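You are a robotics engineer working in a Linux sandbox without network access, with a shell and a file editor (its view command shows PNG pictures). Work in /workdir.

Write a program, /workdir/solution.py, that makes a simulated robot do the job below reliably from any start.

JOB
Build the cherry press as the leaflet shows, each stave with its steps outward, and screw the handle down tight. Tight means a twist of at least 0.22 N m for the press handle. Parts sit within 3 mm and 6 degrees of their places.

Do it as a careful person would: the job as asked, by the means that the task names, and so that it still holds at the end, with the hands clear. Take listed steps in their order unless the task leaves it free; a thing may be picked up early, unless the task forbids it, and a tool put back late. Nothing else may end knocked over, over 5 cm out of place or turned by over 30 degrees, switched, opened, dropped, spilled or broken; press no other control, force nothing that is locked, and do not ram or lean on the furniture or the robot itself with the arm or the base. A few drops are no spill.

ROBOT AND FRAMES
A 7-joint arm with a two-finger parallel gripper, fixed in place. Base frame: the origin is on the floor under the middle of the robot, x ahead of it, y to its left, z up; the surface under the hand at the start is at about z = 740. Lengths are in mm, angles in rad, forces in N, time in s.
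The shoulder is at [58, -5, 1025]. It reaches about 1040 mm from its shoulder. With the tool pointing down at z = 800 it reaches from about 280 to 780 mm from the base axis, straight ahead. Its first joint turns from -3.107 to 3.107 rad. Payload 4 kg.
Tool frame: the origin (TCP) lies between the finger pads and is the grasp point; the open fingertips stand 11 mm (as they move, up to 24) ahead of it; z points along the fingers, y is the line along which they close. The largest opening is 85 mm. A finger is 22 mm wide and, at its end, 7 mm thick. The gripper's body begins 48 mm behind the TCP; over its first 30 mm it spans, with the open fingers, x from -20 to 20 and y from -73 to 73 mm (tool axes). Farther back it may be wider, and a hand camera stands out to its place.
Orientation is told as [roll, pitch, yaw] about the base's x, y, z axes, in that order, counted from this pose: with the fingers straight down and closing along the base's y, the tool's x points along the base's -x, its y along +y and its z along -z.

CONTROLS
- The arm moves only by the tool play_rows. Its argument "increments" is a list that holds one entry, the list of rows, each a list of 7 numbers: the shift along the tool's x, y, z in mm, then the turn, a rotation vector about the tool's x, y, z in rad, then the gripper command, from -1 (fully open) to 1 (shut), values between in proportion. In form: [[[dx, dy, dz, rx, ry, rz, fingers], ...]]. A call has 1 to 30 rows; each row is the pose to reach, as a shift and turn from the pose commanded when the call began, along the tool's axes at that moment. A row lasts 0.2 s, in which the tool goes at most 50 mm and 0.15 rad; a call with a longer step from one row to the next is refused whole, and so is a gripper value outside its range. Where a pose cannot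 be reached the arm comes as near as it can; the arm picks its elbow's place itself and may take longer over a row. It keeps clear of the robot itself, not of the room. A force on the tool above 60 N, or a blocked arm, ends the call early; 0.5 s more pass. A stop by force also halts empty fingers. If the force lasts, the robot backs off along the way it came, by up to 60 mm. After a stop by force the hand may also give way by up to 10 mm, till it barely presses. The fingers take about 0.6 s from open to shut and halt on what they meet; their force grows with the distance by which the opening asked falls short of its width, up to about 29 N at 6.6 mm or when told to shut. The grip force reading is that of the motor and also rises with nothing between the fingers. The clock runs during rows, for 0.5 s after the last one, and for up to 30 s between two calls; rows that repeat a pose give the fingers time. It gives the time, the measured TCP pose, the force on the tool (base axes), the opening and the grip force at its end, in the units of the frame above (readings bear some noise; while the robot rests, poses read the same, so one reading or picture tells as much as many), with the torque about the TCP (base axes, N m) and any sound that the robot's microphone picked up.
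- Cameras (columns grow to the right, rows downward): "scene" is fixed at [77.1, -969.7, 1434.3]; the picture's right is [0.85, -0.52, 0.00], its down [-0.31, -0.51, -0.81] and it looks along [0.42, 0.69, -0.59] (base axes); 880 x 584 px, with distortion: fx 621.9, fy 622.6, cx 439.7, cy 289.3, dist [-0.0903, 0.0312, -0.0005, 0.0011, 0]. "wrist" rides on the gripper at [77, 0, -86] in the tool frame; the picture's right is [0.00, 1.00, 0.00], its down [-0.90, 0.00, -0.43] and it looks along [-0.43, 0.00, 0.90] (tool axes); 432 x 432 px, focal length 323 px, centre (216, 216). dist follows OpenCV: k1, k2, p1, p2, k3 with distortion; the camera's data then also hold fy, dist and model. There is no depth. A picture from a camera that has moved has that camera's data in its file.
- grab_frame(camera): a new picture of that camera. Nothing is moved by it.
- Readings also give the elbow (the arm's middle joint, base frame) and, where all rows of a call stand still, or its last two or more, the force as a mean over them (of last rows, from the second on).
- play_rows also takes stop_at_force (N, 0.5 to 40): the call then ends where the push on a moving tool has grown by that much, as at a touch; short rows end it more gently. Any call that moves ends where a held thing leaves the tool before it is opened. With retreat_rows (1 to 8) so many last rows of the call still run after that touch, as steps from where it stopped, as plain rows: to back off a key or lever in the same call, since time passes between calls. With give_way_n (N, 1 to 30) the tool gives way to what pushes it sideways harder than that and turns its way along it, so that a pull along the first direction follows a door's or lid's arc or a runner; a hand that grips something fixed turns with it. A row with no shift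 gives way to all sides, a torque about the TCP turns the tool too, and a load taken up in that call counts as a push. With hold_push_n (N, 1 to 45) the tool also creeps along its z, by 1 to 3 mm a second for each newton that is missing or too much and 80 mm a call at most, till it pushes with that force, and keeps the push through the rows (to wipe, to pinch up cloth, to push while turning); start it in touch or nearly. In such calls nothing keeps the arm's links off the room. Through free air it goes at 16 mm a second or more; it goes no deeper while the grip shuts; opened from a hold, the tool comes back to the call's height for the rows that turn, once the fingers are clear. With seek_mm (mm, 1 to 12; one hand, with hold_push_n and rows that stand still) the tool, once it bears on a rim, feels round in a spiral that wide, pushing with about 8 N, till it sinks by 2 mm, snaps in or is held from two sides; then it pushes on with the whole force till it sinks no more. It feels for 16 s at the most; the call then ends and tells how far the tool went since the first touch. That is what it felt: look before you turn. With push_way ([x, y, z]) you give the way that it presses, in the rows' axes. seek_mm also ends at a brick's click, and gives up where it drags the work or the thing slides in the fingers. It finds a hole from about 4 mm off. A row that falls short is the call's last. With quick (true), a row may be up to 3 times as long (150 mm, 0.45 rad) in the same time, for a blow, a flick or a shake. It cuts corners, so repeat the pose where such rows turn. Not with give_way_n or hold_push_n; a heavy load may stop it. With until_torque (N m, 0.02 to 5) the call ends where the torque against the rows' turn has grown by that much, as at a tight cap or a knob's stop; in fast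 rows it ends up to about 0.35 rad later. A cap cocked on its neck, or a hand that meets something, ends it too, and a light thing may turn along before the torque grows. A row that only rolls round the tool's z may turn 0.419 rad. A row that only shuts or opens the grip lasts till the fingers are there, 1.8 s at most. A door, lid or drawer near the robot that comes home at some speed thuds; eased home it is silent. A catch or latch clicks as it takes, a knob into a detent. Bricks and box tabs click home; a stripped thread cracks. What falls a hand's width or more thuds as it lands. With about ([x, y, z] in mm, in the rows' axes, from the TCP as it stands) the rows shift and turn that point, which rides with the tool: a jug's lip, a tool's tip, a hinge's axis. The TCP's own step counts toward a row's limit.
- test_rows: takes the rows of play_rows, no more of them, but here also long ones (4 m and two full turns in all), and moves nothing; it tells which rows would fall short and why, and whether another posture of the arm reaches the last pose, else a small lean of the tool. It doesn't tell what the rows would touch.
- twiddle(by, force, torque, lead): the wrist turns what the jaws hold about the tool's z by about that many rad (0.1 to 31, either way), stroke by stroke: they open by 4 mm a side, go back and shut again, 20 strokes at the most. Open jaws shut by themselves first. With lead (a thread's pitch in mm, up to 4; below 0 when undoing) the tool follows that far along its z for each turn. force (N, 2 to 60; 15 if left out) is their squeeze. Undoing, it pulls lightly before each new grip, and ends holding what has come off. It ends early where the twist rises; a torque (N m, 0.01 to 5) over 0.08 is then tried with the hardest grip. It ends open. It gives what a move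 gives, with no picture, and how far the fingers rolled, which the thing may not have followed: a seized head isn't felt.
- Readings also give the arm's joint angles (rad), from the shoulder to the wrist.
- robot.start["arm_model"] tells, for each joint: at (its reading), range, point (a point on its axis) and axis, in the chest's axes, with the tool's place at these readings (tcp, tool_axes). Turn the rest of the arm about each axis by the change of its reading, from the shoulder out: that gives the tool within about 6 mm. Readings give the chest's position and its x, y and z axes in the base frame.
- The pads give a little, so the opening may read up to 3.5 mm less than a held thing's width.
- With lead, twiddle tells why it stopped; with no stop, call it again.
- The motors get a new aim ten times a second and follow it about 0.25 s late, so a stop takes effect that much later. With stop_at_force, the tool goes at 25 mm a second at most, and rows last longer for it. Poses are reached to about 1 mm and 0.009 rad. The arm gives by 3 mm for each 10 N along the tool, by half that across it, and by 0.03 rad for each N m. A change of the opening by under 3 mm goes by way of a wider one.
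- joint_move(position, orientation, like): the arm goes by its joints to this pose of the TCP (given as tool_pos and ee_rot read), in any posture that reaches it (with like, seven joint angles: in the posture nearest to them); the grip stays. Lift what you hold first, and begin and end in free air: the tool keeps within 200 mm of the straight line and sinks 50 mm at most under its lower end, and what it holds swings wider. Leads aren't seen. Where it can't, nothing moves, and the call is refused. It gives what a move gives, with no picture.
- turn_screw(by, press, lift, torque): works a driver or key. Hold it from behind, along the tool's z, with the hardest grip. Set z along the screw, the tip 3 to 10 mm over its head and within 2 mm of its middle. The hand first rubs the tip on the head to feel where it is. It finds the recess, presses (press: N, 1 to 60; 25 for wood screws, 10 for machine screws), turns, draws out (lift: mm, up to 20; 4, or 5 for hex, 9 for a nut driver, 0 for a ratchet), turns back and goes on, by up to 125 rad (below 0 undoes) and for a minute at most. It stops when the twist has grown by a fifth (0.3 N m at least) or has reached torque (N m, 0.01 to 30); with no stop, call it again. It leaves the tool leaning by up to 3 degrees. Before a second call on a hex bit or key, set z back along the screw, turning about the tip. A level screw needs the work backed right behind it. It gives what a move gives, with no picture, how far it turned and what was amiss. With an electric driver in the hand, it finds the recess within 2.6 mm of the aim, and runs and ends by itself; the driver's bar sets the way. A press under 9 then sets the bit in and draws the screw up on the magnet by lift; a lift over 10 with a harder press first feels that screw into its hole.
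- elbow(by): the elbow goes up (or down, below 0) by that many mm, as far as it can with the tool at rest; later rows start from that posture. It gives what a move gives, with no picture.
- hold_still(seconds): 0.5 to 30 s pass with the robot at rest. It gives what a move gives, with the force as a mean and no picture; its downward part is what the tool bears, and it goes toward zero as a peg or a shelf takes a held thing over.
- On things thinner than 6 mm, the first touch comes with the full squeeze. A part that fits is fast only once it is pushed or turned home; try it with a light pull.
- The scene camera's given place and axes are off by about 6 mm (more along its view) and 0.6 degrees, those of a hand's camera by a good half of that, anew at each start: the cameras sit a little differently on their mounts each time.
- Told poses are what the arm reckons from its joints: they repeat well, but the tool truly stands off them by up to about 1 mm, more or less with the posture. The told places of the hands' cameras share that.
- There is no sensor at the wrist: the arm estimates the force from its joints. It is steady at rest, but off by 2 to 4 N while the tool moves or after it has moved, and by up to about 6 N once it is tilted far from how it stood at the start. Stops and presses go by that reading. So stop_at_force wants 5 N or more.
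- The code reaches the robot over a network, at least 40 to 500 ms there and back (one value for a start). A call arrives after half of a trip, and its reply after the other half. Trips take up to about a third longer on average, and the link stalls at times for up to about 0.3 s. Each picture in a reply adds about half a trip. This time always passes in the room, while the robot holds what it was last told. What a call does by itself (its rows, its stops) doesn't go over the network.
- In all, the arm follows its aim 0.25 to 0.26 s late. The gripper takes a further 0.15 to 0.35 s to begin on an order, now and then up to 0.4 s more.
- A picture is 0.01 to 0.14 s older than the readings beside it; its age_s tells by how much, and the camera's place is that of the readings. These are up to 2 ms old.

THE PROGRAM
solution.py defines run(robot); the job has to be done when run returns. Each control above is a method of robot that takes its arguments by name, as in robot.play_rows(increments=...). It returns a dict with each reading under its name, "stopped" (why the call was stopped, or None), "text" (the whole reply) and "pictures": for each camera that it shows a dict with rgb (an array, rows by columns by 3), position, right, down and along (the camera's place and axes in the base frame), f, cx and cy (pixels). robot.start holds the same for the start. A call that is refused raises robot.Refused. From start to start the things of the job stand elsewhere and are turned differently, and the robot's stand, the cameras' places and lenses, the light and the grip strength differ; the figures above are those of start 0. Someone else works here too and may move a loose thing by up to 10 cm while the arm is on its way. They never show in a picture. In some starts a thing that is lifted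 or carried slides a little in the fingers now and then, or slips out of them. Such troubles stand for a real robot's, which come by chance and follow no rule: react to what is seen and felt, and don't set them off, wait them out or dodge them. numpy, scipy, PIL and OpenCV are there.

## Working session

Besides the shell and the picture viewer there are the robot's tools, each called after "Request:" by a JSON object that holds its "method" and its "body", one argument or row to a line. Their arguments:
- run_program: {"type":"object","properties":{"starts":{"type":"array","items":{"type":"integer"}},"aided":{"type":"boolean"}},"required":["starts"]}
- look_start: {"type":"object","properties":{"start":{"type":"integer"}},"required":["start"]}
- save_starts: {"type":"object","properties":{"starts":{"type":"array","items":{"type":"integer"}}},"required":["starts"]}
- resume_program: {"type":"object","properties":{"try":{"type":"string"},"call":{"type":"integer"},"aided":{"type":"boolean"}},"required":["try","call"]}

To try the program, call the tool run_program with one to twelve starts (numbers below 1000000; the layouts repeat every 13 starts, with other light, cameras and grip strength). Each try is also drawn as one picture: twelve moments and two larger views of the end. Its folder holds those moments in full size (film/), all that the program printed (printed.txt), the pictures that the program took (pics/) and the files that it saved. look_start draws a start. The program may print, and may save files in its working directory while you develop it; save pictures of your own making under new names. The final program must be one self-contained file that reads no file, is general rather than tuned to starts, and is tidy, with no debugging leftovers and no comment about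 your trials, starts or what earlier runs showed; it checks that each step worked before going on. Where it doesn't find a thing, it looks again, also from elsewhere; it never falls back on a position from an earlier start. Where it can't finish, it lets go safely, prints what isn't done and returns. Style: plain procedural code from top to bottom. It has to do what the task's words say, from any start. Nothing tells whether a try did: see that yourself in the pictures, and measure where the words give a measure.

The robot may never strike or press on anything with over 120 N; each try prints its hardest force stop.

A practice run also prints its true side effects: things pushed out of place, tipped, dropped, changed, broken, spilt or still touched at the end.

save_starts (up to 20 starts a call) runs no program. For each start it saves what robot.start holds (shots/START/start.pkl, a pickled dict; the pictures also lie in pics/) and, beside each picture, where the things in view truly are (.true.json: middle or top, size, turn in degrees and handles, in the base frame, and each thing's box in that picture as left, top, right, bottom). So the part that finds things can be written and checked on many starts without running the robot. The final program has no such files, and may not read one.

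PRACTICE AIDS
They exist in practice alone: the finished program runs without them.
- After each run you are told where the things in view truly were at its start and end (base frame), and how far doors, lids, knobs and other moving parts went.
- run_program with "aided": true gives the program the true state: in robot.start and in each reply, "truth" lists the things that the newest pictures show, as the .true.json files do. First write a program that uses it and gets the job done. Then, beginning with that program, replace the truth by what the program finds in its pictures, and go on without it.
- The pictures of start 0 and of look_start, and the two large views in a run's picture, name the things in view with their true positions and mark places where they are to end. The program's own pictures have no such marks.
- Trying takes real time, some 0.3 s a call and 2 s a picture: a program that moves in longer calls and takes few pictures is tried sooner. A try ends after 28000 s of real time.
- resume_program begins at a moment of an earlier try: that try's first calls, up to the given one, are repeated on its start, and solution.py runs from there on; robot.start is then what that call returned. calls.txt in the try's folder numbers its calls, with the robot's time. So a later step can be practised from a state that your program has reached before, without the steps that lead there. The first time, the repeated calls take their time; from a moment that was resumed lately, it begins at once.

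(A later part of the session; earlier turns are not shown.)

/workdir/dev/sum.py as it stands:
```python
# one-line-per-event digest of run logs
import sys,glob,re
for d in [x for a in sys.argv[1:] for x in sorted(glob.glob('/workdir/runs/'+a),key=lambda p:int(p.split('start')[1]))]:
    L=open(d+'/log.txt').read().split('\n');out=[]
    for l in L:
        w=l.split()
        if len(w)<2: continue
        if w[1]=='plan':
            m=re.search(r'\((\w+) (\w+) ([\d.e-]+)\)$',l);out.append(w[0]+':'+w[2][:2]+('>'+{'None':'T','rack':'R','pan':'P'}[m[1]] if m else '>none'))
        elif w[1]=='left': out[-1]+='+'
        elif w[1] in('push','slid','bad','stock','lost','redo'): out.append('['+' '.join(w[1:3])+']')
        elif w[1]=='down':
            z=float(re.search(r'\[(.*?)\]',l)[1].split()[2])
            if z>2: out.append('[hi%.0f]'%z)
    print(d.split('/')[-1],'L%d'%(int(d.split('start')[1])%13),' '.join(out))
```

Request:
{"method": "run_program", "body": {
  "starts": [0,1,2,3,4,5,6,7,8,9,10,11],
  "aided": true
}}

```text
start 0: the program ran to its end; ended at 1462 s after 766 calls; force stops 0; side effects: cp holder was pushed out of place; picture: runs/014_start0/film.png
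truly, at the start (base frame, mm): cherry press pan middle [592.0, -177.0, 844.0], turned 87.0 degrees; oak stave middle [455.0, 108.0, 747.0], turned 154.0 degrees; oak stave middle [771.0, -98.0, 749.0], turned 105.0 degrees; oak stave middle [783.0, 82.0, 749.0], turned 43.0 degrees; oak stave middle [485.0, 33.0, 749.0], turned 13.0 degrees; oak stave middle [466.0, 166.0, 763.0], turned -16.0 degrees; oak stave middle [665.0, 247.0, 749.0], turned -113.0 degrees; oak stave middle [830.0, 86.0, 757.0], turned -59.0 degrees; oak stave middle [423.0, -117.0, 749.0], turned -93.0 degrees; wide hoop middle [433.0, -476.0, 748.0], turned 70.0 degrees; narrow hoop middle [645.0, -380.0, 748.0], turned -90.0 degrees; pressing plunger middle [724.0, -582.0, 790.0], turned -76.0 degrees; spacer block middle [387.0, 131.0, 748.0], turned 178.0 degrees; spacer block middle [492.0, 317.0, 748.0], turned -156.0 degrees; thrust collar middle [411.0, -260.0, 746.0], turned -64.0 degrees; press handle middle [553.0, -671.0, 756.0], turned 128.0 degrees
truly, at the end (base frame, mm): cherry press pan middle [592.0, -177.0, 844.0], turned 87.0 degrees; oak stave middle [620.0, -138.0, 845.0], turned -48.0 degrees; oak stave middle [581.0, -119.0, 845.0], turned -3.0 degrees; oak stave middle [595.0, 361.0, 757.0], turned 52.0 degrees; oak stave middle [575.0, -233.0, 845.0], turned 177.0 degrees; oak stave middle [521.0, -172.0, 845.0], turned 87.0 degrees; oak stave middle [563.0, 186.0, 749.0], turned 55.0 degrees; oak stave middle [635.0, -179.0, 845.0], turned -94.0 degrees; oak stave middle [540.0, -133.0, 845.0], turned 42.0 degrees; wide hoop middle [433.0, -476.0, 748.0], turned 70.0 degrees; narrow hoop middle [645.0, -380.0, 748.0], turned -90.0 degrees; pressing plunger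 middle [724.0, -582.0, 790.0], turned -76.0 degrees; spacer block middle [387.0, 131.0, 748.0], turned 178.0 degrees; spacer block middle [489.0, 356.0, 748.0], turned -153.0 degrees; thrust collar middle [411.0, -260.0, 746.0], turned -64.0 degrees; press handle middle [553.0, -671.0, 756.0], turned 128.0 degrees
failed stave
calls 765 real 1568 cpu 190

start 1: the program ran to its end; ended at 756 s after 355 calls; force stops 0; side effects: none; picture: runs/014_start1/film.png
truly, at the start (base frame, mm): cherry press pan middle [689.0, 55.0, 844.0], turned -89.0 degrees; oak stave middle [908.0, 347.0, 749.0], turned -24.0 degrees; oak stave middle [581.0, 319.0, 759.0], turned 160.0 degrees; oak stave middle [685.0, 459.0, 749.0], turned -104.0 degrees; oak stave middle [717.0, 190.0, 749.0], turned -92.0 degrees; oak stave middle [738.0, 495.0, 749.0], turned -109.0 degrees; oak stave middle [578.0, 260.0, 749.0], turned -13.0 degrees; oak stave middle [468.0, 262.0, 749.0], turned -165.0 degrees; oak stave middle [649.0, 223.0, 767.0], turned 171.0 degrees; wide hoop middle [568.0, -169.0, 748.0], turned 2.0 degrees; narrow hoop middle [765.0, -152.0, 748.0], turned -96.0 degrees; pressing plunger middle [701.0, -338.0, 790.0], turned 111.0 degrees; spacer block middle [512.0, 143.0, 748.0], turned -152.0 degrees; spacer block middle [549.0, 445.0, 748.0], turned 69.0 degrees; thrust collar middle [501.0, -38.0, 746.0], turned -72.0 degrees; press handle middle [574.0, -483.0, 756.0], turned -29.0 degrees
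truly, at the end (base frame, mm): cherry press pan middle [689.0, 55.0, 844.0], turned -89.0 degrees; oak stave middle [908.0, 347.0, 749.0], turned -24.0 degrees; oak stave middle [561.0, 304.0, 747.0], turned 164.0 degrees; oak stave middle [646.0, 54.0, 845.0], turned 91.0 degrees; oak stave middle [671.0, 182.0, 749.0], turned -90.0 degrees; oak stave middle [559.0, 561.0, 749.0], turned -90.0 degrees; oak stave middle [576.0, -324.0, 749.0], turned -120.0 degrees; oak stave middle [703.0, -1.0, 845.0], turned -178.0 degrees; oak stave middle [668.0, 223.0, 767.0], turned -163.0 degrees; wide hoop middle [568.0, -169.0, 748.0], turned 2.0 degrees; narrow hoop middle [765.0, -152.0, 748.0], turned -96.0 degrees; pressing plunger middle [701.0, -338.0, 790.0], turned 111.0 degrees; spacer block middle [512.0, 143.0, 748.0], turned -152.0 degrees; spacer block middle [549.0, 445.0, 748.0], turned 69.0 degrees; thrust collar middle [501.0, -38.0, 746.0], turned -72.0 degrees; press handle middle [574.0, -483.0, 756.0], turned -29.0 degrees
failed stave
calls 355 real 1098 cpu 214

start 2: the program ran to its end; ended at 1044 s after 512 calls; force stops 0; side effects: none; picture: runs/014_start2/film.png
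truly, at the start (base frame, mm): cherry press pan middle [466.0, 366.0, 844.0], turned -41.0 degrees; oak stave middle [45.0, 483.0, 749.0], turned -71.0 degrees; oak stave middle [579.0, 523.0, 749.0], turned 79.0 degrees; oak stave middle [314.0, 794.0, 749.0], turned 101.0 degrees; oak stave middle [472.0, 590.0, 749.0], turned -30.0 degrees; oak stave middle [121.0, 497.0, 760.0], turned -36.0 degrees; oak stave middle [60.0, 677.0, 749.0], turned 36.0 degrees; oak stave middle [176.0, 349.0, 749.0], turned -70.0 degrees; oak stave middle [473.0, 512.0, 749.0], turned 77.0 degrees; wide hoop middle [542.0, 127.0, 748.0], turned -30.0 degrees; narrow hoop middle [657.0, 263.0, 748.0], turned -46.0 degrees; pressing plunger middle [848.0, 186.0, 790.0], turned -123.0 degrees; spacer block middle [234.0, 447.0, 748.0], turned -38.0 degrees; spacer block middle [125.0, 448.0, 748.0], turned 146.0 degrees; thrust collar middle [326.0, 260.0, 746.0], turned -29.0 degrees; press handle middle [733.0, -18.0, 756.0], turned 97.0 degrees
truly, at the end (base frame, mm): cherry press pan middle [466.0, 366.0, 844.0], turned -41.0 degrees; oak stave middle [100.0, 539.0, 757.0], turned 98.0 degrees; oak stave middle [418.0, 373.0, 845.0], turned 94.0 degrees; oak stave middle [315.0, 794.0, 749.0], turned 101.0 degrees; oak stave middle [32.0, 722.0, 757.0], turned -123.0 degrees; oak stave middle [479.0, 319.0, 845.0], turned -176.0 degrees; oak stave middle [471.0, 434.0, 845.0], turned 4.0 degrees; oak stave middle [-66.0, 592.0, 757.0], turned -141.0 degrees; wide hoop middle [542.0, 127.0, 748.0], turned -30.0 degrees; narrow hoop middle [657.0, 263.0, 748.0], turned -46.0 degrees; pressing plunger middle [848.0, 186.0, 790.0], turned -123.0 degrees; spacer block middle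 [234.0, 447.0, 748.0], turned -38.0 degrees; spacer block middle [112.0, 437.0, 748.0], turned 147.0 degrees; thrust collar middle [326.0, 260.0, 746.0], turned -29.0 degrees; press handle middle [733.0, -18.0, 756.0], turned 97.0 degrees; stave holder middle [313.0, 598.0, 749.0], turned -43.0 degrees
The stave slipped out of the fingers.
failed stave
calls 510 real 1260 cpu 131

start 3: the program ran to its end; ended at 1550 s after 638 calls; force stops 0; side effects: none; picture: runs/014_start3/film.png
truly, at the start (base frame, mm): cherry press pan middle [520.0, 238.0, 844.0], turned -45.0 degrees; oak stave middle [126.0, 344.0, 749.0], turned -108.0 degrees; oak stave middle [618.0, 371.0, 749.0], turned -25.0 degrees; oak stave middle [226.0, 603.0, 749.0], turned -148.0 degrees; oak stave middle [584.0, 484.0, 755.0], turned -147.0 degrees; oak stave middle [283.0, 617.0, 757.0], turned 77.0 degrees; oak stave middle [405.0, 139.0, 749.0], turned -20.0 degrees; oak stave middle [578.0, 444.0, 749.0], turned 150.0 degrees; oak stave middle [576.0, 60.0, 749.0], turned -16.0 degrees; wide hoop middle [663.0, -76.0, 748.0], turned 127.0 degrees; narrow hoop middle [745.0, 135.0, 748.0], turned -126.0 degrees; pressing plunger middle [847.0, 19.0, 790.0], turned 86.0 degrees; spacer block middle [260.0, 259.0, 748.0], turned 11.0 degrees; spacer block middle [144.0, 430.0, 748.0], turned 60.0 degrees; thrust collar middle [370.0, 145.0, 746.0], turned 118.0 degrees; press handle middle [812.0, -188.0, 756.0], turned 120.0 degrees
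truly, at the end (base frame, mm): cherry press pan middle [520.0, 238.0, 844.0], turned -45.0 degrees; oak stave middle [530.0, 305.0, 845.0], turned 0.0 degrees; oak stave middle [130.0, 563.0, 757.0], turned 107.0 degrees; oak stave middle [531.0, 191.0, 845.0], turned -180.0 degrees; oak stave middle [490.0, 207.0, 845.0], turned 135.0 degrees; oak stave middle [473.0, 248.0, 845.0], turned 90.0 degrees; oak stave middle [580.0, 489.0, 757.0], turned 52.0 degrees; oak stave middle [250.0, 653.0, 757.0], turned 82.0 degrees; oak stave middle [587.0, 248.0, 845.0], turned -89.0 degrees; wide hoop middle [663.0, -76.0, 748.0], turned 127.0 degrees; narrow hoop middle [745.0, 135.0, 748.0], turned -126.0 degrees; pressing plunger middle [847.0, 19.0, 790.0], turned 86.0 degrees; spacer block middle [260.0, 259.0, 748.0], turned 11.0 degrees; spacer block middle [144.0, 430.0, 748.0], turned 60.0 degrees; thrust collar middle [370.0, 145.0, 746.0], turned 118.0 degrees; press handle middle [812.0, -188.0, 756.0], turned 120.0 degrees
The stave slipped out of the fingers.
The stave slipped out of the fingers.
failed stave
calls 638 real 1790 cpu 247

start 4: the program ran to its end; ended at 1227 s after 647 calls; force stops 0; side effects: none; picture: runs/014_start4/film.png
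truly, at the start (base frame, mm): cherry press pan middle [492.0, -40.0, 844.0], turned -90.0 degrees; oak stave middle [616.0, 411.0, 749.0], turned 91.0 degrees; oak stave middle [401.0, 40.0, 749.0], turned -4.0 degrees; oak stave middle [750.0, 158.0, 749.0], turned 5.0 degrees; oak stave middle [668.0, 262.0, 757.0], turned -42.0 degrees; oak stave middle [537.0, 342.0, 759.0], turned 165.0 degrees; oak stave middle [699.0, 183.0, 747.0], turned -169.0 degrees; oak stave middle [322.0, 225.0, 749.0], turned -93.0 degrees; oak stave middle [711.0, -36.0, 749.0], turned -44.0 degrees; wide hoop middle [368.0, -309.0, 748.0], turned -6.0 degrees; narrow hoop middle [569.0, -323.0, 748.0], turned -80.0 degrees; pressing plunger middle [556.0, -559.0, 790.0], turned 53.0 degrees; spacer block middle [321.0, 53.0, 748.0], turned -164.0 degrees; spacer block middle [329.0, 308.0, 748.0], turned 65.0 degrees; thrust collar middle [298.0, -73.0, 746.0], turned 80.0 degrees; press handle middle [412.0, -573.0, 756.0], turned -136.0 degrees
truly, at the end (base frame, mm): cherry press pan middle [487.0, -39.0, 844.0], turned -89.0 degrees; oak stave middle [541.0, 2.0, 845.0], turned -44.0 degrees; oak stave middle [460.0, 1.0, 845.0], turned 46.0 degrees; oak stave middle [730.0, -23.0, 757.0], turned 22.0 degrees; oak stave middle [542.0, -78.0, 845.0], turned -134.0 degrees; oak stave middle [533.0, 173.0, 767.0], turned 104.0 degrees; oak stave middle [535.0, 440.0, 757.0], turned 68.0 degrees; oak stave middle [501.0, 18.0, 845.0], turned 1.0 degrees; oak stave middle [462.0, -80.0, 845.0], turned 136.0 degrees; wide hoop middle [368.0, -309.0, 748.0], turned -6.0 degrees; narrow hoop middle [569.0, -323.0, 748.0], turned -80.0 degrees; pressing plunger middle [556.0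, -559.0, 790.0], turned 53.0 degrees; spacer block middle [321.0, 53.0, 748.0], turned -164.0 degrees; spacer block middle [329.0, 308.0, 748.0], turned 65.0 degrees; thrust collar middle [298.0, -73.0, 746.0], turned 80.0 degrees; press handle middle [412.0, -573.0, 756.0], turned -136.0 degrees
failed stave
calls 647 real 1420 cpu 198

start 5: the program ran to its end; ended at 1204 s after 462 calls; force stops 0; side effects: none; picture: runs/014_start5/film.png
truly, at the start (base frame, mm): cherry press pan middle [381.0, -388.0, 844.0], turned -135.0 degrees; oak stave middle [370.0, -271.0, 749.0], turned -58.0 degrees; oak stave middle [644.0, -350.0, 758.0], turned -149.0 degrees; oak stave middle [503.0, -302.0, 761.0], turned 138.0 degrees; oak stave middle [742.0, -330.0, 749.0], turned -80.0 degrees; oak stave middle [411.0, -83.0, 749.0], turned 107.0 degrees; oak stave middle [757.0, -218.0, 749.0], turned 111.0 degrees; oak stave middle [575.0, -450.0, 749.0], turned -114.0 degrees; oak stave middle [258.0, -281.0, 749.0], turned 118.0 degrees; wide hoop middle [145.0, -446.0, 748.0], turned -25.0 degrees; narrow hoop middle [272.0, -589.0, 748.0], turned -137.0 degrees; pressing plunger middle [124.0, -766.0, 790.0], turned -71.0 degrees; spacer block middle [436.0, -153.0, 748.0], turned -132.0 degrees; spacer block middle [581.0, -24.0, 748.0], turned 22.0 degrees; thrust collar middle [368.0, -195.0, 746.0], turned -53.0 degrees; press handle middle [-4.0, -577.0, 756.0], turned 39.0 degrees
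truly, at the end (base frame, mm): cherry press pan middle [381.0, -388.0, 844.0], turned -135.0 degrees; oak stave middle [391.0, -341.0, 845.0], turned 0.0 degrees; oak stave middle [334.0, -398.0, 845.0], turned 90.0 degrees; oak stave middle [506.0, -323.0, 759.0], turned 137.0 degrees; oak stave middle [448.0, -399.0, 845.0], turned -90.0 degrees; oak stave middle [673.0, -413.0, 757.0], turned 112.0 degrees; oak stave middle [671.0, 93.0, 747.0], turned -165.0 degrees; oak stave middle [258.0, -281.0, 749.0], turned 118.0 degrees; wide hoop middle [145.0, -446.0, 748.0], turned -25.0 degrees; pressing plunger middle [124.0, -766.0, 790.0], turned -71.0 degrees; spacer block middle [436.0, -153.0, 748.0], turned -132.0 degrees; spacer block middle [581.0, -24.0, 748.0], turned 22.0 degrees; thrust collar middle [368.0, -195.0, 746.0], turned -53.0 degrees; press handle middle [-4.0, -577.0, 756.0], turned 39.0 degrees; stave holder middle [594.0, -212.0, 749.0], turned -135.0 degrees; canning jar middle [1011.0, -261.0, 799.0], turned -146.0 degrees
The stave slipped out of the fingers.
failed stave
calls 462 real 1328 cpu 139

start 6: the program ran to its end; ended at 1008 s after 514 calls; force stops 0; side effects: none; picture: runs/014_start6/film.png
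truly, at the start (base frame, mm): cherry press pan middle [450.0, 379.0, 844.0], turned -45.0 degrees; oak stave middle [437.0, 544.0, 749.0], turned -32.0 degrees; oak stave middle [312.0, 782.0, 749.0], turned 110.0 degrees; oak stave middle [130.0, 711.0, 749.0], turned -43.0 degrees; oak stave middle [325.0, 451.0, 749.0], turned -45.0 degrees; oak stave middle [605.0, 569.0, 749.0], turned 13.0 degrees; oak stave middle [201.0, 401.0, 749.0], turned -92.0 degrees; oak stave middle [206.0, 478.0, 749.0], turned -157.0 degrees; oak stave middle [601.0, 441.0, 752.0], turned -42.0 degrees; wide hoop middle [505.0, 176.0, 748.0], turned -138.0 degrees; narrow hoop middle [739.0, 243.0, 748.0], turned 140.0 degrees; pressing plunger middle [725.0, -78.0, 790.0], turned -123.0 degrees; spacer block middle [323.0, 292.0, 748.0], turned 145.0 degrees; spacer block middle [92.0, 550.0, 748.0], turned -149.0 degrees; thrust collar middle [101.0, 436.0, 746.0], turned 0.0 degrees; press handle middle [622.0, 40.0, 756.0], turned -121.0 degrees
truly, at the end (base frame, mm): cherry press pan middle [450.0, 379.0, 844.0], turned -45.0 degrees; oak stave middle [419.0, 429.0, 845.0], turned 45.0 degrees; oak stave middle [193.0, 608.0, 800.0], turned -135.0 degrees; oak stave middle [500.0, 430.0, 845.0], turned -45.0 degrees; oak stave middle [500.0, 349.0, 845.0], turned -135.0 degrees; oak stave middle [93.0, 718.0, 757.0], turned 111.0 degrees; oak stave middle [241.0, 564.0, 765.0], turned -143.0 degrees; oak stave middle [603.0, 313.0, 757.0], turned 172.0 degrees; oak stave middle [419.0, 349.0, 845.0], turned 135.0 degrees; wide hoop middle [505.0, 176.0, 748.0], turned -138.0 degrees; narrow hoop middle [739.0, 243.0, 748.0], turned 140.0 degrees; pressing plunger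 middle [725.0, -78.0, 790.0], turned -123.0 degrees; spacer block middle [323.0, 292.0, 748.0], turned 145.0 degrees; spacer block middle [92.0, 550.0, 748.0], turned -149.0 degrees; thrust collar middle [101.0, 436.0, 746.0], turned 0.0 degrees; press handle middle [622.0, 40.0, 756.0], turned -121.0 degrees
The stave slipped out of the fingers.
failed stave
calls 514 real 1255 cpu 150

start 7: the program ran to its end; ended at 1172 s after 581 calls; force stops 0; side effects: none; picture: runs/014_start7/film.png
truly, at the start (base frame, mm): cherry press pan middle [561.0, 281.0, 844.0], turned -138.0 degrees; oak stave middle [366.0, 107.0, 749.0], turned 29.0 degrees; oak stave middle [530.0, 443.0, 747.0], turned 152.0 degrees; oak stave middle [297.0, 267.0, 749.0], turned -91.0 degrees; oak stave middle [146.0, 322.0, 749.0], turned 102.0 degrees; oak stave middle [451.0, 534.0, 747.0], turned -138.0 degrees; oak stave middle [169.0, 517.0, 749.0], turned 45.0 degrees; oak stave middle [575.0, 438.0, 747.0], turned -38.0 degrees; oak stave middle [217.0, 238.0, 749.0], turned 49.0 degrees; wide hoop middle [541.0, 13.0, 748.0], turned -45.0 degrees; narrow hoop middle [707.0, 123.0, 748.0], turned 62.0 degrees; pressing plunger middle [880.0, -20.0, 790.0], turned -166.0 degrees; spacer block middle [407.0, 206.0, 748.0], turned -49.0 degrees; spacer block middle [242.0, 390.0, 748.0], turned -48.0 degrees; thrust collar middle [410.0, 109.0, 746.0], turned 12.0 degrees; press handle middle [805.0, -85.0, 756.0], turned 130.0 degrees
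truly, at the end (base frame, mm): cherry press pan middle [561.0, 281.0, 844.0], turned -138.0 degrees; oak stave middle [527.0, 233.0, 845.0], turned 132.0 degrees; oak stave middle [197.0, 553.0, 757.0], turned 82.0 degrees; oak stave middle [608.0, 229.0, 845.0], turned -138.0 degrees; oak stave middle [513.0, 274.0, 845.0], turned 87.0 degrees; oak stave middle [573.0, 328.0, 845.0], turned -3.0 degrees; oak stave middle [612.0, 310.0, 845.0], turned -48.0 degrees; oak stave middle [196.0, 643.0, 757.0], turned 82.0 degrees; oak stave middle [531.0, 313.0, 845.0], turned 42.0 degrees; wide hoop middle [541.0, 13.0, 748.0], turned -45.0 degrees; narrow hoop middle [707.0, 123.0, 748.0], turned 62.0 degrees; pressing plunger middle [880.0, -20.0, 790.0], turned -166.0 degrees; spacer block middle [407.0, 206.0, 748.0], turned -49.0 degrees; spacer block middle [242.0, 390.0, 748.0], turned -48.0 degrees; thrust collar middle [410.0, 109.0, 746.0], turned 12.0 degrees; press handle middle [805.0, -85.0, 756.0], turned 130.0 degrees
failed stave
calls 581 real 1325 cpu 146

start 8: the program ran to its end; ended at 1037 s after 521 calls; force stops 0; side effects: none; picture: runs/014_start8/film.png
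truly, at the start (base frame, mm): cherry press pan middle [535.0, 380.0, 844.0], turned -34.0 degrees; oak stave middle [196.0, 370.0, 749.0], turned 104.0 degrees; oak stave middle [272.0, 286.0, 749.0], turned 66.0 degrees; oak stave middle [431.0, 250.0, 749.0], turned 97.0 degrees; oak stave middle [476.0, 200.0, 749.0], turned -65.0 degrees; oak stave middle [217.0, 487.0, 749.0], turned 49.0 degrees; oak stave middle [433.0, 709.0, 749.0], turned 169.0 degrees; oak stave middle [345.0, 256.0, 749.0], turned 150.0 degrees; oak stave middle [164.0, 627.0, 749.0], turned 95.0 degrees; wide hoop middle [781.0, -33.0, 748.0], turned 30.0 degrees; narrow hoop middle [725.0, 239.0, 748.0], turned -41.0 degrees; pressing plunger middle [962.0, 73.0, 790.0], turned 43.0 degrees; spacer block middle [318.0, 334.0, 748.0], turned 104.0 degrees; spacer block middle [135.0, 444.0, 748.0], turned 76.0 degrees; thrust collar middle [572.0, 121.0, 746.0], turned 32.0 degrees; press handle middle [546.0, 180.0, 756.0], turned 46.0 degrees
truly, at the end (base frame, mm): cherry press pan middle [535.0, 380.0, 844.0], turned -34.0 degrees; oak stave middle [590.0, 360.0, 845.0], turned -124.0 degrees; oak stave middle [100.0, 570.0, 757.0], turned 82.0 degrees; oak stave middle [487.0, 382.0, 845.0], turned 101.0 degrees; oak stave middle [496.0, 424.0, 845.0], turned 56.0 degrees; oak stave middle [511.0, 345.0, 845.0], turned 146.0 degrees; oak stave middle [576.0, 439.0, 845.0], turned -35.0 degrees; oak stave middle [670.0, 104.0, 757.0], turned 172.0 degrees; oak stave middle [204.0, 661.0, 749.0], turned -94.0 degrees; wide hoop middle [781.0, -33.0, 748.0], turned 30.0 degrees; narrow hoop middle [725.0, 239.0, 748.0], turned -41.0 degrees; pressing plunger middle [962.0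, 73.0, 790.0], turned 43.0 degrees; spacer block middle [318.0, 334.0, 748.0], turned 104.0 degrees; spacer block middle [135.0, 444.0, 748.0], turned 76.0 degrees; thrust collar middle [572.0, 121.0, 746.0], turned 32.0 degrees; press handle middle [546.0, 180.0, 756.0], turned 46.0 degrees
failed stave
calls 521 real 1167 cpu 120

start 9: the program ran to its end; ended at 1211 s after 480 calls; force stops 0; side effects: none; picture: runs/014_start9/film.png
truly, at the start (base frame, mm): cherry press pan middle [379.0, 450.0, 844.0], turned -45.0 degrees; oak stave middle [-7.0, 567.0, 749.0], turned 27.0 degrees; oak stave middle [270.0, 509.0, 749.0], turned 128.0 degrees; oak stave middle [155.0, 556.0, 749.0], turned 61.0 degrees; oak stave middle [265.0, 817.0, 749.0], turned 3.0 degrees; oak stave middle [82.0, 452.0, 749.0], turned 10.0 degrees; oak stave middle [494.0, 617.0, 749.0], turned 31.0 degrees; oak stave middle [416.0, 762.0, 749.0], turned -109.0 degrees; oak stave middle [176.0, 491.0, 749.0], turned -131.0 degrees; wide hoop middle [434.0, 196.0, 748.0], turned 13.0 degrees; narrow hoop middle [592.0, 368.0, 748.0], turned 47.0 degrees; pressing plunger middle [734.0, 232.0, 790.0], turned -29.0 degrees; spacer block middle [266.0, 327.0, 748.0], turned 158.0 degrees; spacer block middle [17.0, 700.0, 748.0], turned 58.0 degrees; thrust collar middle [193.0, 396.0, 746.0], turned -113.0 degrees; press handle middle [666.0, 99.0, 756.0], turned -47.0 degrees
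truly, at the end (base frame, mm): cherry press pan middle [379.0, 450.0, 844.0], turned -45.0 degrees; oak stave middle [653.0, -19.0, 757.0], turned 141.0 degrees; oak stave middle [349.0, 500.0, 845.0], turned 44.0 degrees; oak stave middle [430.0, 500.0, 845.0], turned -45.0 degrees; oak stave middle [538.0, 90.0, 757.0], turned 162.0 degrees; oak stave middle [348.0, 420.0, 845.0], turned 135.0 degrees; oak stave middle [430.0, 419.0, 845.0], turned -134.0 degrees; oak stave middle [416.0, 762.0, 749.0], turned -109.0 degrees; oak stave middle [124.0, 524.0, 757.0], turned 116.0 degrees; wide hoop middle [434.0, 196.0, 748.0], turned 13.0 degrees; narrow hoop middle [592.0, 368.0, 748.0], turned 47.0 degrees; pressing plunger middle [734.0, 232.0, 790.0], turned -29.0 degrees; spacer block middle [266.0, 327.0, 748.0], turned 158.0 degrees; spacer block middle [17.0, 700.0, 748.0], turned 58.0 degrees; thrust collar middle [193.0, 396.0, 746.0], turned -113.0 degrees; press handle middle [666.0, 99.0, 756.0], turned -47.0 degrees
failed stave
calls 479 real 1303 cpu 142

start 10: the program ran to its end; ended at 1015 s after 429 calls; force stops 0; side effects: none; picture: runs/014_start10/film.png
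truly, at the start (base frame, mm): cherry press pan middle [628.0, -110.0, 844.0], turned -49.0 degrees; oak stave middle [932.0, 115.0, 749.0], turned 36.0 degrees; oak stave middle [902.0, -88.0, 749.0], turned 125.0 degrees; oak stave middle [741.0, -224.0, 749.0], turned 133.0 degrees; oak stave middle [942.0, 197.0, 749.0], turned 25.0 degrees; oak stave middle [566.0, 181.0, 749.0], turned -139.0 degrees; oak stave middle [510.0, 129.0, 749.0], turned 15.0 degrees; oak stave middle [639.0, 136.0, 749.0], turned 135.0 degrees; oak stave middle [435.0, -8.0, 749.0], turned 81.0 degrees; wide hoop middle [316.0, -210.0, 748.0], turned 51.0 degrees; narrow hoop middle [503.0, -315.0, 748.0], turned -68.0 degrees; pressing plunger middle [412.0, -479.0, 790.0], turned 147.0 degrees; spacer block middle [589.0, 60.0, 748.0], turned 23.0 degrees; spacer block middle [703.0, 232.0, 748.0], turned 11.0 degrees; thrust collar middle [776.0, 277.0, 746.0], turned -145.0 degrees; press handle middle [158.0, -418.0, 756.0], turned -12.0 degrees
truly, at the end (base frame, mm): cherry press pan middle [628.0, -110.0, 844.0], turned -49.0 degrees; oak stave middle [922.0, 146.0, 749.0], turned 59.0 degrees; oak stave middle [766.0, 233.0, 756.0], turned -156.0 degrees; oak stave middle [704.0, -248.0, 749.0], turned 120.0 degrees; oak stave middle [903.0, 250.0, 749.0], turned 42.0 degrees; oak stave middle [597.0, -101.0, 805.0], turned -125.0 degrees; oak stave middle [601.0, -58.0, 845.0], turned 42.0 degrees; oak stave middle [676.0, -144.0, 845.0], turned -139.0 degrees; oak stave middle [596.0, -139.0, 845.0], turned 132.0 degrees; wide hoop middle [316.0, -210.0, 748.0], turned 51.0 degrees; narrow hoop middle [503.0, -315.0, 748.0], turned -68.0 degrees; spacer block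 middle [589.0, 60.0, 748.0], turned 23.0 degrees; spacer block middle [702.0, 235.0, 748.0], turned 15.0 degrees; thrust collar middle [776.0, 277.0, 746.0], turned -145.0 degrees; stave holder middle [799.0, 68.0, 749.0], turned -135.0 degrees; canning jar middle [1167.0, -78.0, 799.0], turned -121.0 degrees
The stave slipped out of the fingers.
The stave slipped out of the fingers.
failed stave
calls 429 real 1331 cpu 211

start 11: the program ran to its end; ended at 1429 s after 741 calls; force stops 0; side effects: none; picture: runs/014_start11/film.png
truly, at the start (base frame, mm): cherry press pan middle [486.0, 265.0, 844.0], turned -44.0 degrees; oak stave middle [555.0, 431.0, 749.0], turned -100.0 degrees; oak stave middle [443.0, 409.0, 749.0], turned 113.0 degrees; oak stave middle [160.0, 455.0, 749.0], turned -148.0 degrees; oak stave middle [153.0, 545.0, 754.0], turned -5.0 degrees; oak stave middle [510.0, 501.0, 757.0], turned -84.0 degrees; oak stave middle [487.0, 667.0, 749.0], turned 79.0 degrees; oak stave middle [345.0, 306.0, 749.0], turned 135.0 degrees; oak stave middle [620.0, 387.0, 749.0], turned -87.0 degrees; wide hoop middle [596.0, 73.0, 748.0], turned -50.0 degrees; narrow hoop middle [731.0, 167.0, 748.0], turned 135.0 degrees; pressing plunger middle [827.0, -43.0, 790.0], turned -140.0 degrees; spacer block middle [206.0, 323.0, 748.0], turned 138.0 degrees; spacer block middle [102.0, 413.0, 748.0], turned -78.0 degrees; thrust collar middle [415.0, 104.0, 746.0], turned 79.0 degrees; press handle middle [722.0, -137.0, 756.0], turned 122.0 degrees
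truly, at the end (base frame, mm): cherry press pan middle [486.0, 265.0, 844.0], turned -44.0 degrees; oak stave middle [456.0, 233.0, 845.0], turned 136.0 degrees; oak stave middle [439.0, 274.0, 845.0], turned 91.0 degrees; oak stave middle [537.0, 235.0, 845.0], turned -134.0 degrees; oak stave middle [481.0, 608.0, 749.0], turned -99.0 degrees; oak stave middle [536.0, 316.0, 845.0], turned -44.0 degrees; oak stave middle [237.0, 685.0, 749.0], turned 60.0 degrees; oak stave middle [455.0, 314.0, 845.0], turned 46.0 degrees; oak stave middle [565.0, 476.0, 757.0], turned 52.0 degrees; wide hoop middle [596.0, 73.0, 748.0], turned -50.0 degrees; narrow hoop middle [731.0, 167.0, 748.0], turned 135.0 degrees; pressing plunger middle [827.0, -43.0, 790.0], turned -140.0 degrees; spacer block middle [206.0, 323.0, 748.0], turned 138.0 degrees; spacer block middle [102.0, 413.0, 748.0], turned -78.0 degrees; thrust collar middle [415.0, 104.0, 746.0], turned 79.0 degrees; press handle middle [722.0, -137.0, 756.0], turned 122.0 degrees
failed stave
calls 741 real 1519 cpu 135
```

```bash
cd /workdir; n=$(ls runs | tail -1 | cut -c1-3); python3 dev/sum.py "${n}_*"
```

```text
014_start0 L0 [stock 17] 51:st>R 67:st>P+ 87:st>R 102:st>P+ 121:st>R 137:st>P+ 158:st>T 177:st>R 194:st>P+ 215:st>R 230:st>P 250:st>P 268:st>P 286:st>T 305:st>R 321:st>P 341:st>R 356:st>P+ 375:st>T 394:st>R 411:st>P 432:st>P 453:st>R 471:st>P+ 494:st>R 509:st>P 529:st>R [slid 0.126] 549:st>P 597:st>P 616:st>P 634:st>R 652:st>P 670:st>P 689:st>R 696:st>P 714:st>R 749:st>P
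014_start1 L1 [stock 16] 42:st>none [push (0.303] 54:st>R 62:st>R 79:st>P+ 99:st>R 115:st>P+ 134:st>T 153:st>T 172:st>T 190:st>T 208:st>none [push (0.467] 220:st>T 239:st>R 247:st>none [push (3.58] 258:st>T 276:st>T 294:st>T 312:st>T 330:st>T 348:st>none [push (12.8]
014_start2 L2 [stock 17] 47:st>R 55:st>none [push (-1.28] 67:st>R 83:st>P+ 103:st>R 119:st>P+ 139:st>T 157:st>R 172:st>P+ 193:st>T 211:st>R 229:st>P+ 253:st>T 271:st>R 290:st>P 312:st>P 331:st>P 350:st>R [slid 0.411] 368:st>P 390:st>P 410:st>P 428:st>R 448:st>T 467:st>R 484:st>P 506:st>P
014_start3 L3 [stock 17] 51:st>T 69:st>R 77:st>R 92:st>P 98:st>P+ 120:st>R 136:st>P+ 156:st>R 173:st>P 187:st>T 197:st>R 212:st>P+ 234:st>T 254:st>R 271:st>P+ 291:st>R 309:st>R 323:st>none [push (0.455] 337:st>T 356:st>R 372:st>P+ 392:st>T 411:st>R 428:st>P 447:st>P 465:st>P 483:st>P 502:st>T 521:st>R 535:st>P 554:st>P 573:st>P 586:st>R 601:st>P 623:st>P
014_start4 L4 [stock 17] 53:st>R 69:st>P 79:st>T 97:st>R 132:st>P+ 154:st>R 170:st>P+ 191:st>T 198:st>T 217:st>R 234:st>P+ 253:st>T 271:st>R 288:st>P+ 307:st>R 318:st>T 337:st>R [hi9] 358:st>P+ 377:st>R 393:st>P 412:st>P 430:st>R 447:st>P 467:st>P 486:st>P 505:st>P 524:st>P 542:st>P 561:st>P 580:st>P 598:st>P
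014_start5 L5 [stock 17] 49:st>R 65:st>P+ 87:st>R 96:st>T 115:st>R 132:st>P+ 151:st>T 170:st>R 187:st>P+ 210:st>R 226:st>P+ 246:st>T 265:st>R 276:st>R 291:st>P 312:st>R 329:st>P 350:st>P 370:st>P 390:st>P 409:st>P 427:st>R 437:st>none [push (-0.00283] 450:st>R 458:st>P
014_start6 L6 [stock 17] 49:st>T 67:st>R 82:st>P+ 102:st>R 119:st>P+ 143:st>T 161:st>R 179:st>P+ 198:st>T 216:st>R 232:st>P [slid 0.611] [hi3]+ 253:st>R 269:st>P 291:st>P 311:st>P 330:st>R 345:st>P [hi3] 365:st>R 379:st>P 390:st>R 407:st>P 428:st>P 446:st>P 465:st>T 484:st>R [hi26] [hi10]
014_start7 L7 [stock 17] 49:st>R 65:st>P+ 85:st>R 101:st>P+ 121:st>R 136:st>P+ 157:st>R 174:st>P+ 196:st>R 213:st>P+ 232:st>R 248:st>P 267:st>P 285:st>P 303:st>P+ 324:st>T 342:st>R 359:st>P 378:st>P 397:st>T 416:st>R 432:st>P 451:st>P 469:st>P 488:st>P 508:st>P 528:st>P 547:st>P 566:st>P
014_start8 L8 [stock 17] 49:st>R 64:st>P+ 84:st>R 100:st>P+ 121:st>T 142:st>R 158:st>P+ 177:st>T 196:st>R 212:st>P+ 234:st>R 250:st>P+ 271:st>R 286:st>P 306:st>P 326:st>P 345:st>R 362:st>P 382:st>P 400:st>P 419:st>R 436:st>P 458:st>P 478:st>P 498:st>P 517:st>P
014_start9 L9 [stock 17] 48:st>T 67:st>R 83:st>P+ 103:st>T 123:st>R 139:st>P+ 161:st>R 169:st>R 184:st>P+ 204:st>T 224:st>R 241:st>P+ 260:st>R 274:st>P 294:st>P 312:st>P 331:st>R 348:st>P 369:st>P 387:st>P 405:st>P 413:st>P 424:st>R 440:st>P 446:st>P 465:st>P
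014_start10 L10 [stock 17] 44:st>T 63:st>R 79:st>P+ 99:st>R 116:st>P+ 136:st>T 158:st>R 176:st>P 189:st>R 205:st>P [hi18] [slid 0.152] 226:st>T 245:st>R 262:st>P [slid 0.281] [slid 0.377] 288:st>P+ 309:st>T 329:st>T 333:st>T 338:st>T 352:st>none [push None] 356:st>T 369:st>none [push (18.1] 380:st>none [push (8.84] 391:st>none [push (8.26] 403:st>T 410:st>none [push (5.12] 422:st>none [push (6.34]
014_start11 L11 [stock 17] 52:st>T 71:st>R [slid 0.463] 96:st>P+ 118:st>none [push (-1.33] 129:st>R 146:st>P+ 167:st>T 187:st>R 203:st>P+ 227:st>R 244:st>P+ 268:st>R 285:st>P+ 304:st>T 322:st>R 338:st>P 360:st>P 378:st>P 397:st>R [hi11] [hi11] [hi11] [hi11] [hi11] [hi11] [hi11] 461:st>P 480:st>none [push (0.47] 491:st>R [hi10] [hi10] [hi10] [hi10] [hi10] [hi10] [hi10] 554:st>R [hi11] 592:st>R [hi11] [hi11] [hi11] [hi11] [hi11] [hi11] [hi11] 656:st>P 674:st>R [hi11] [hi10] [hi11] [hi11] [hi10] [hi11] [hi11] 738:st>R
```

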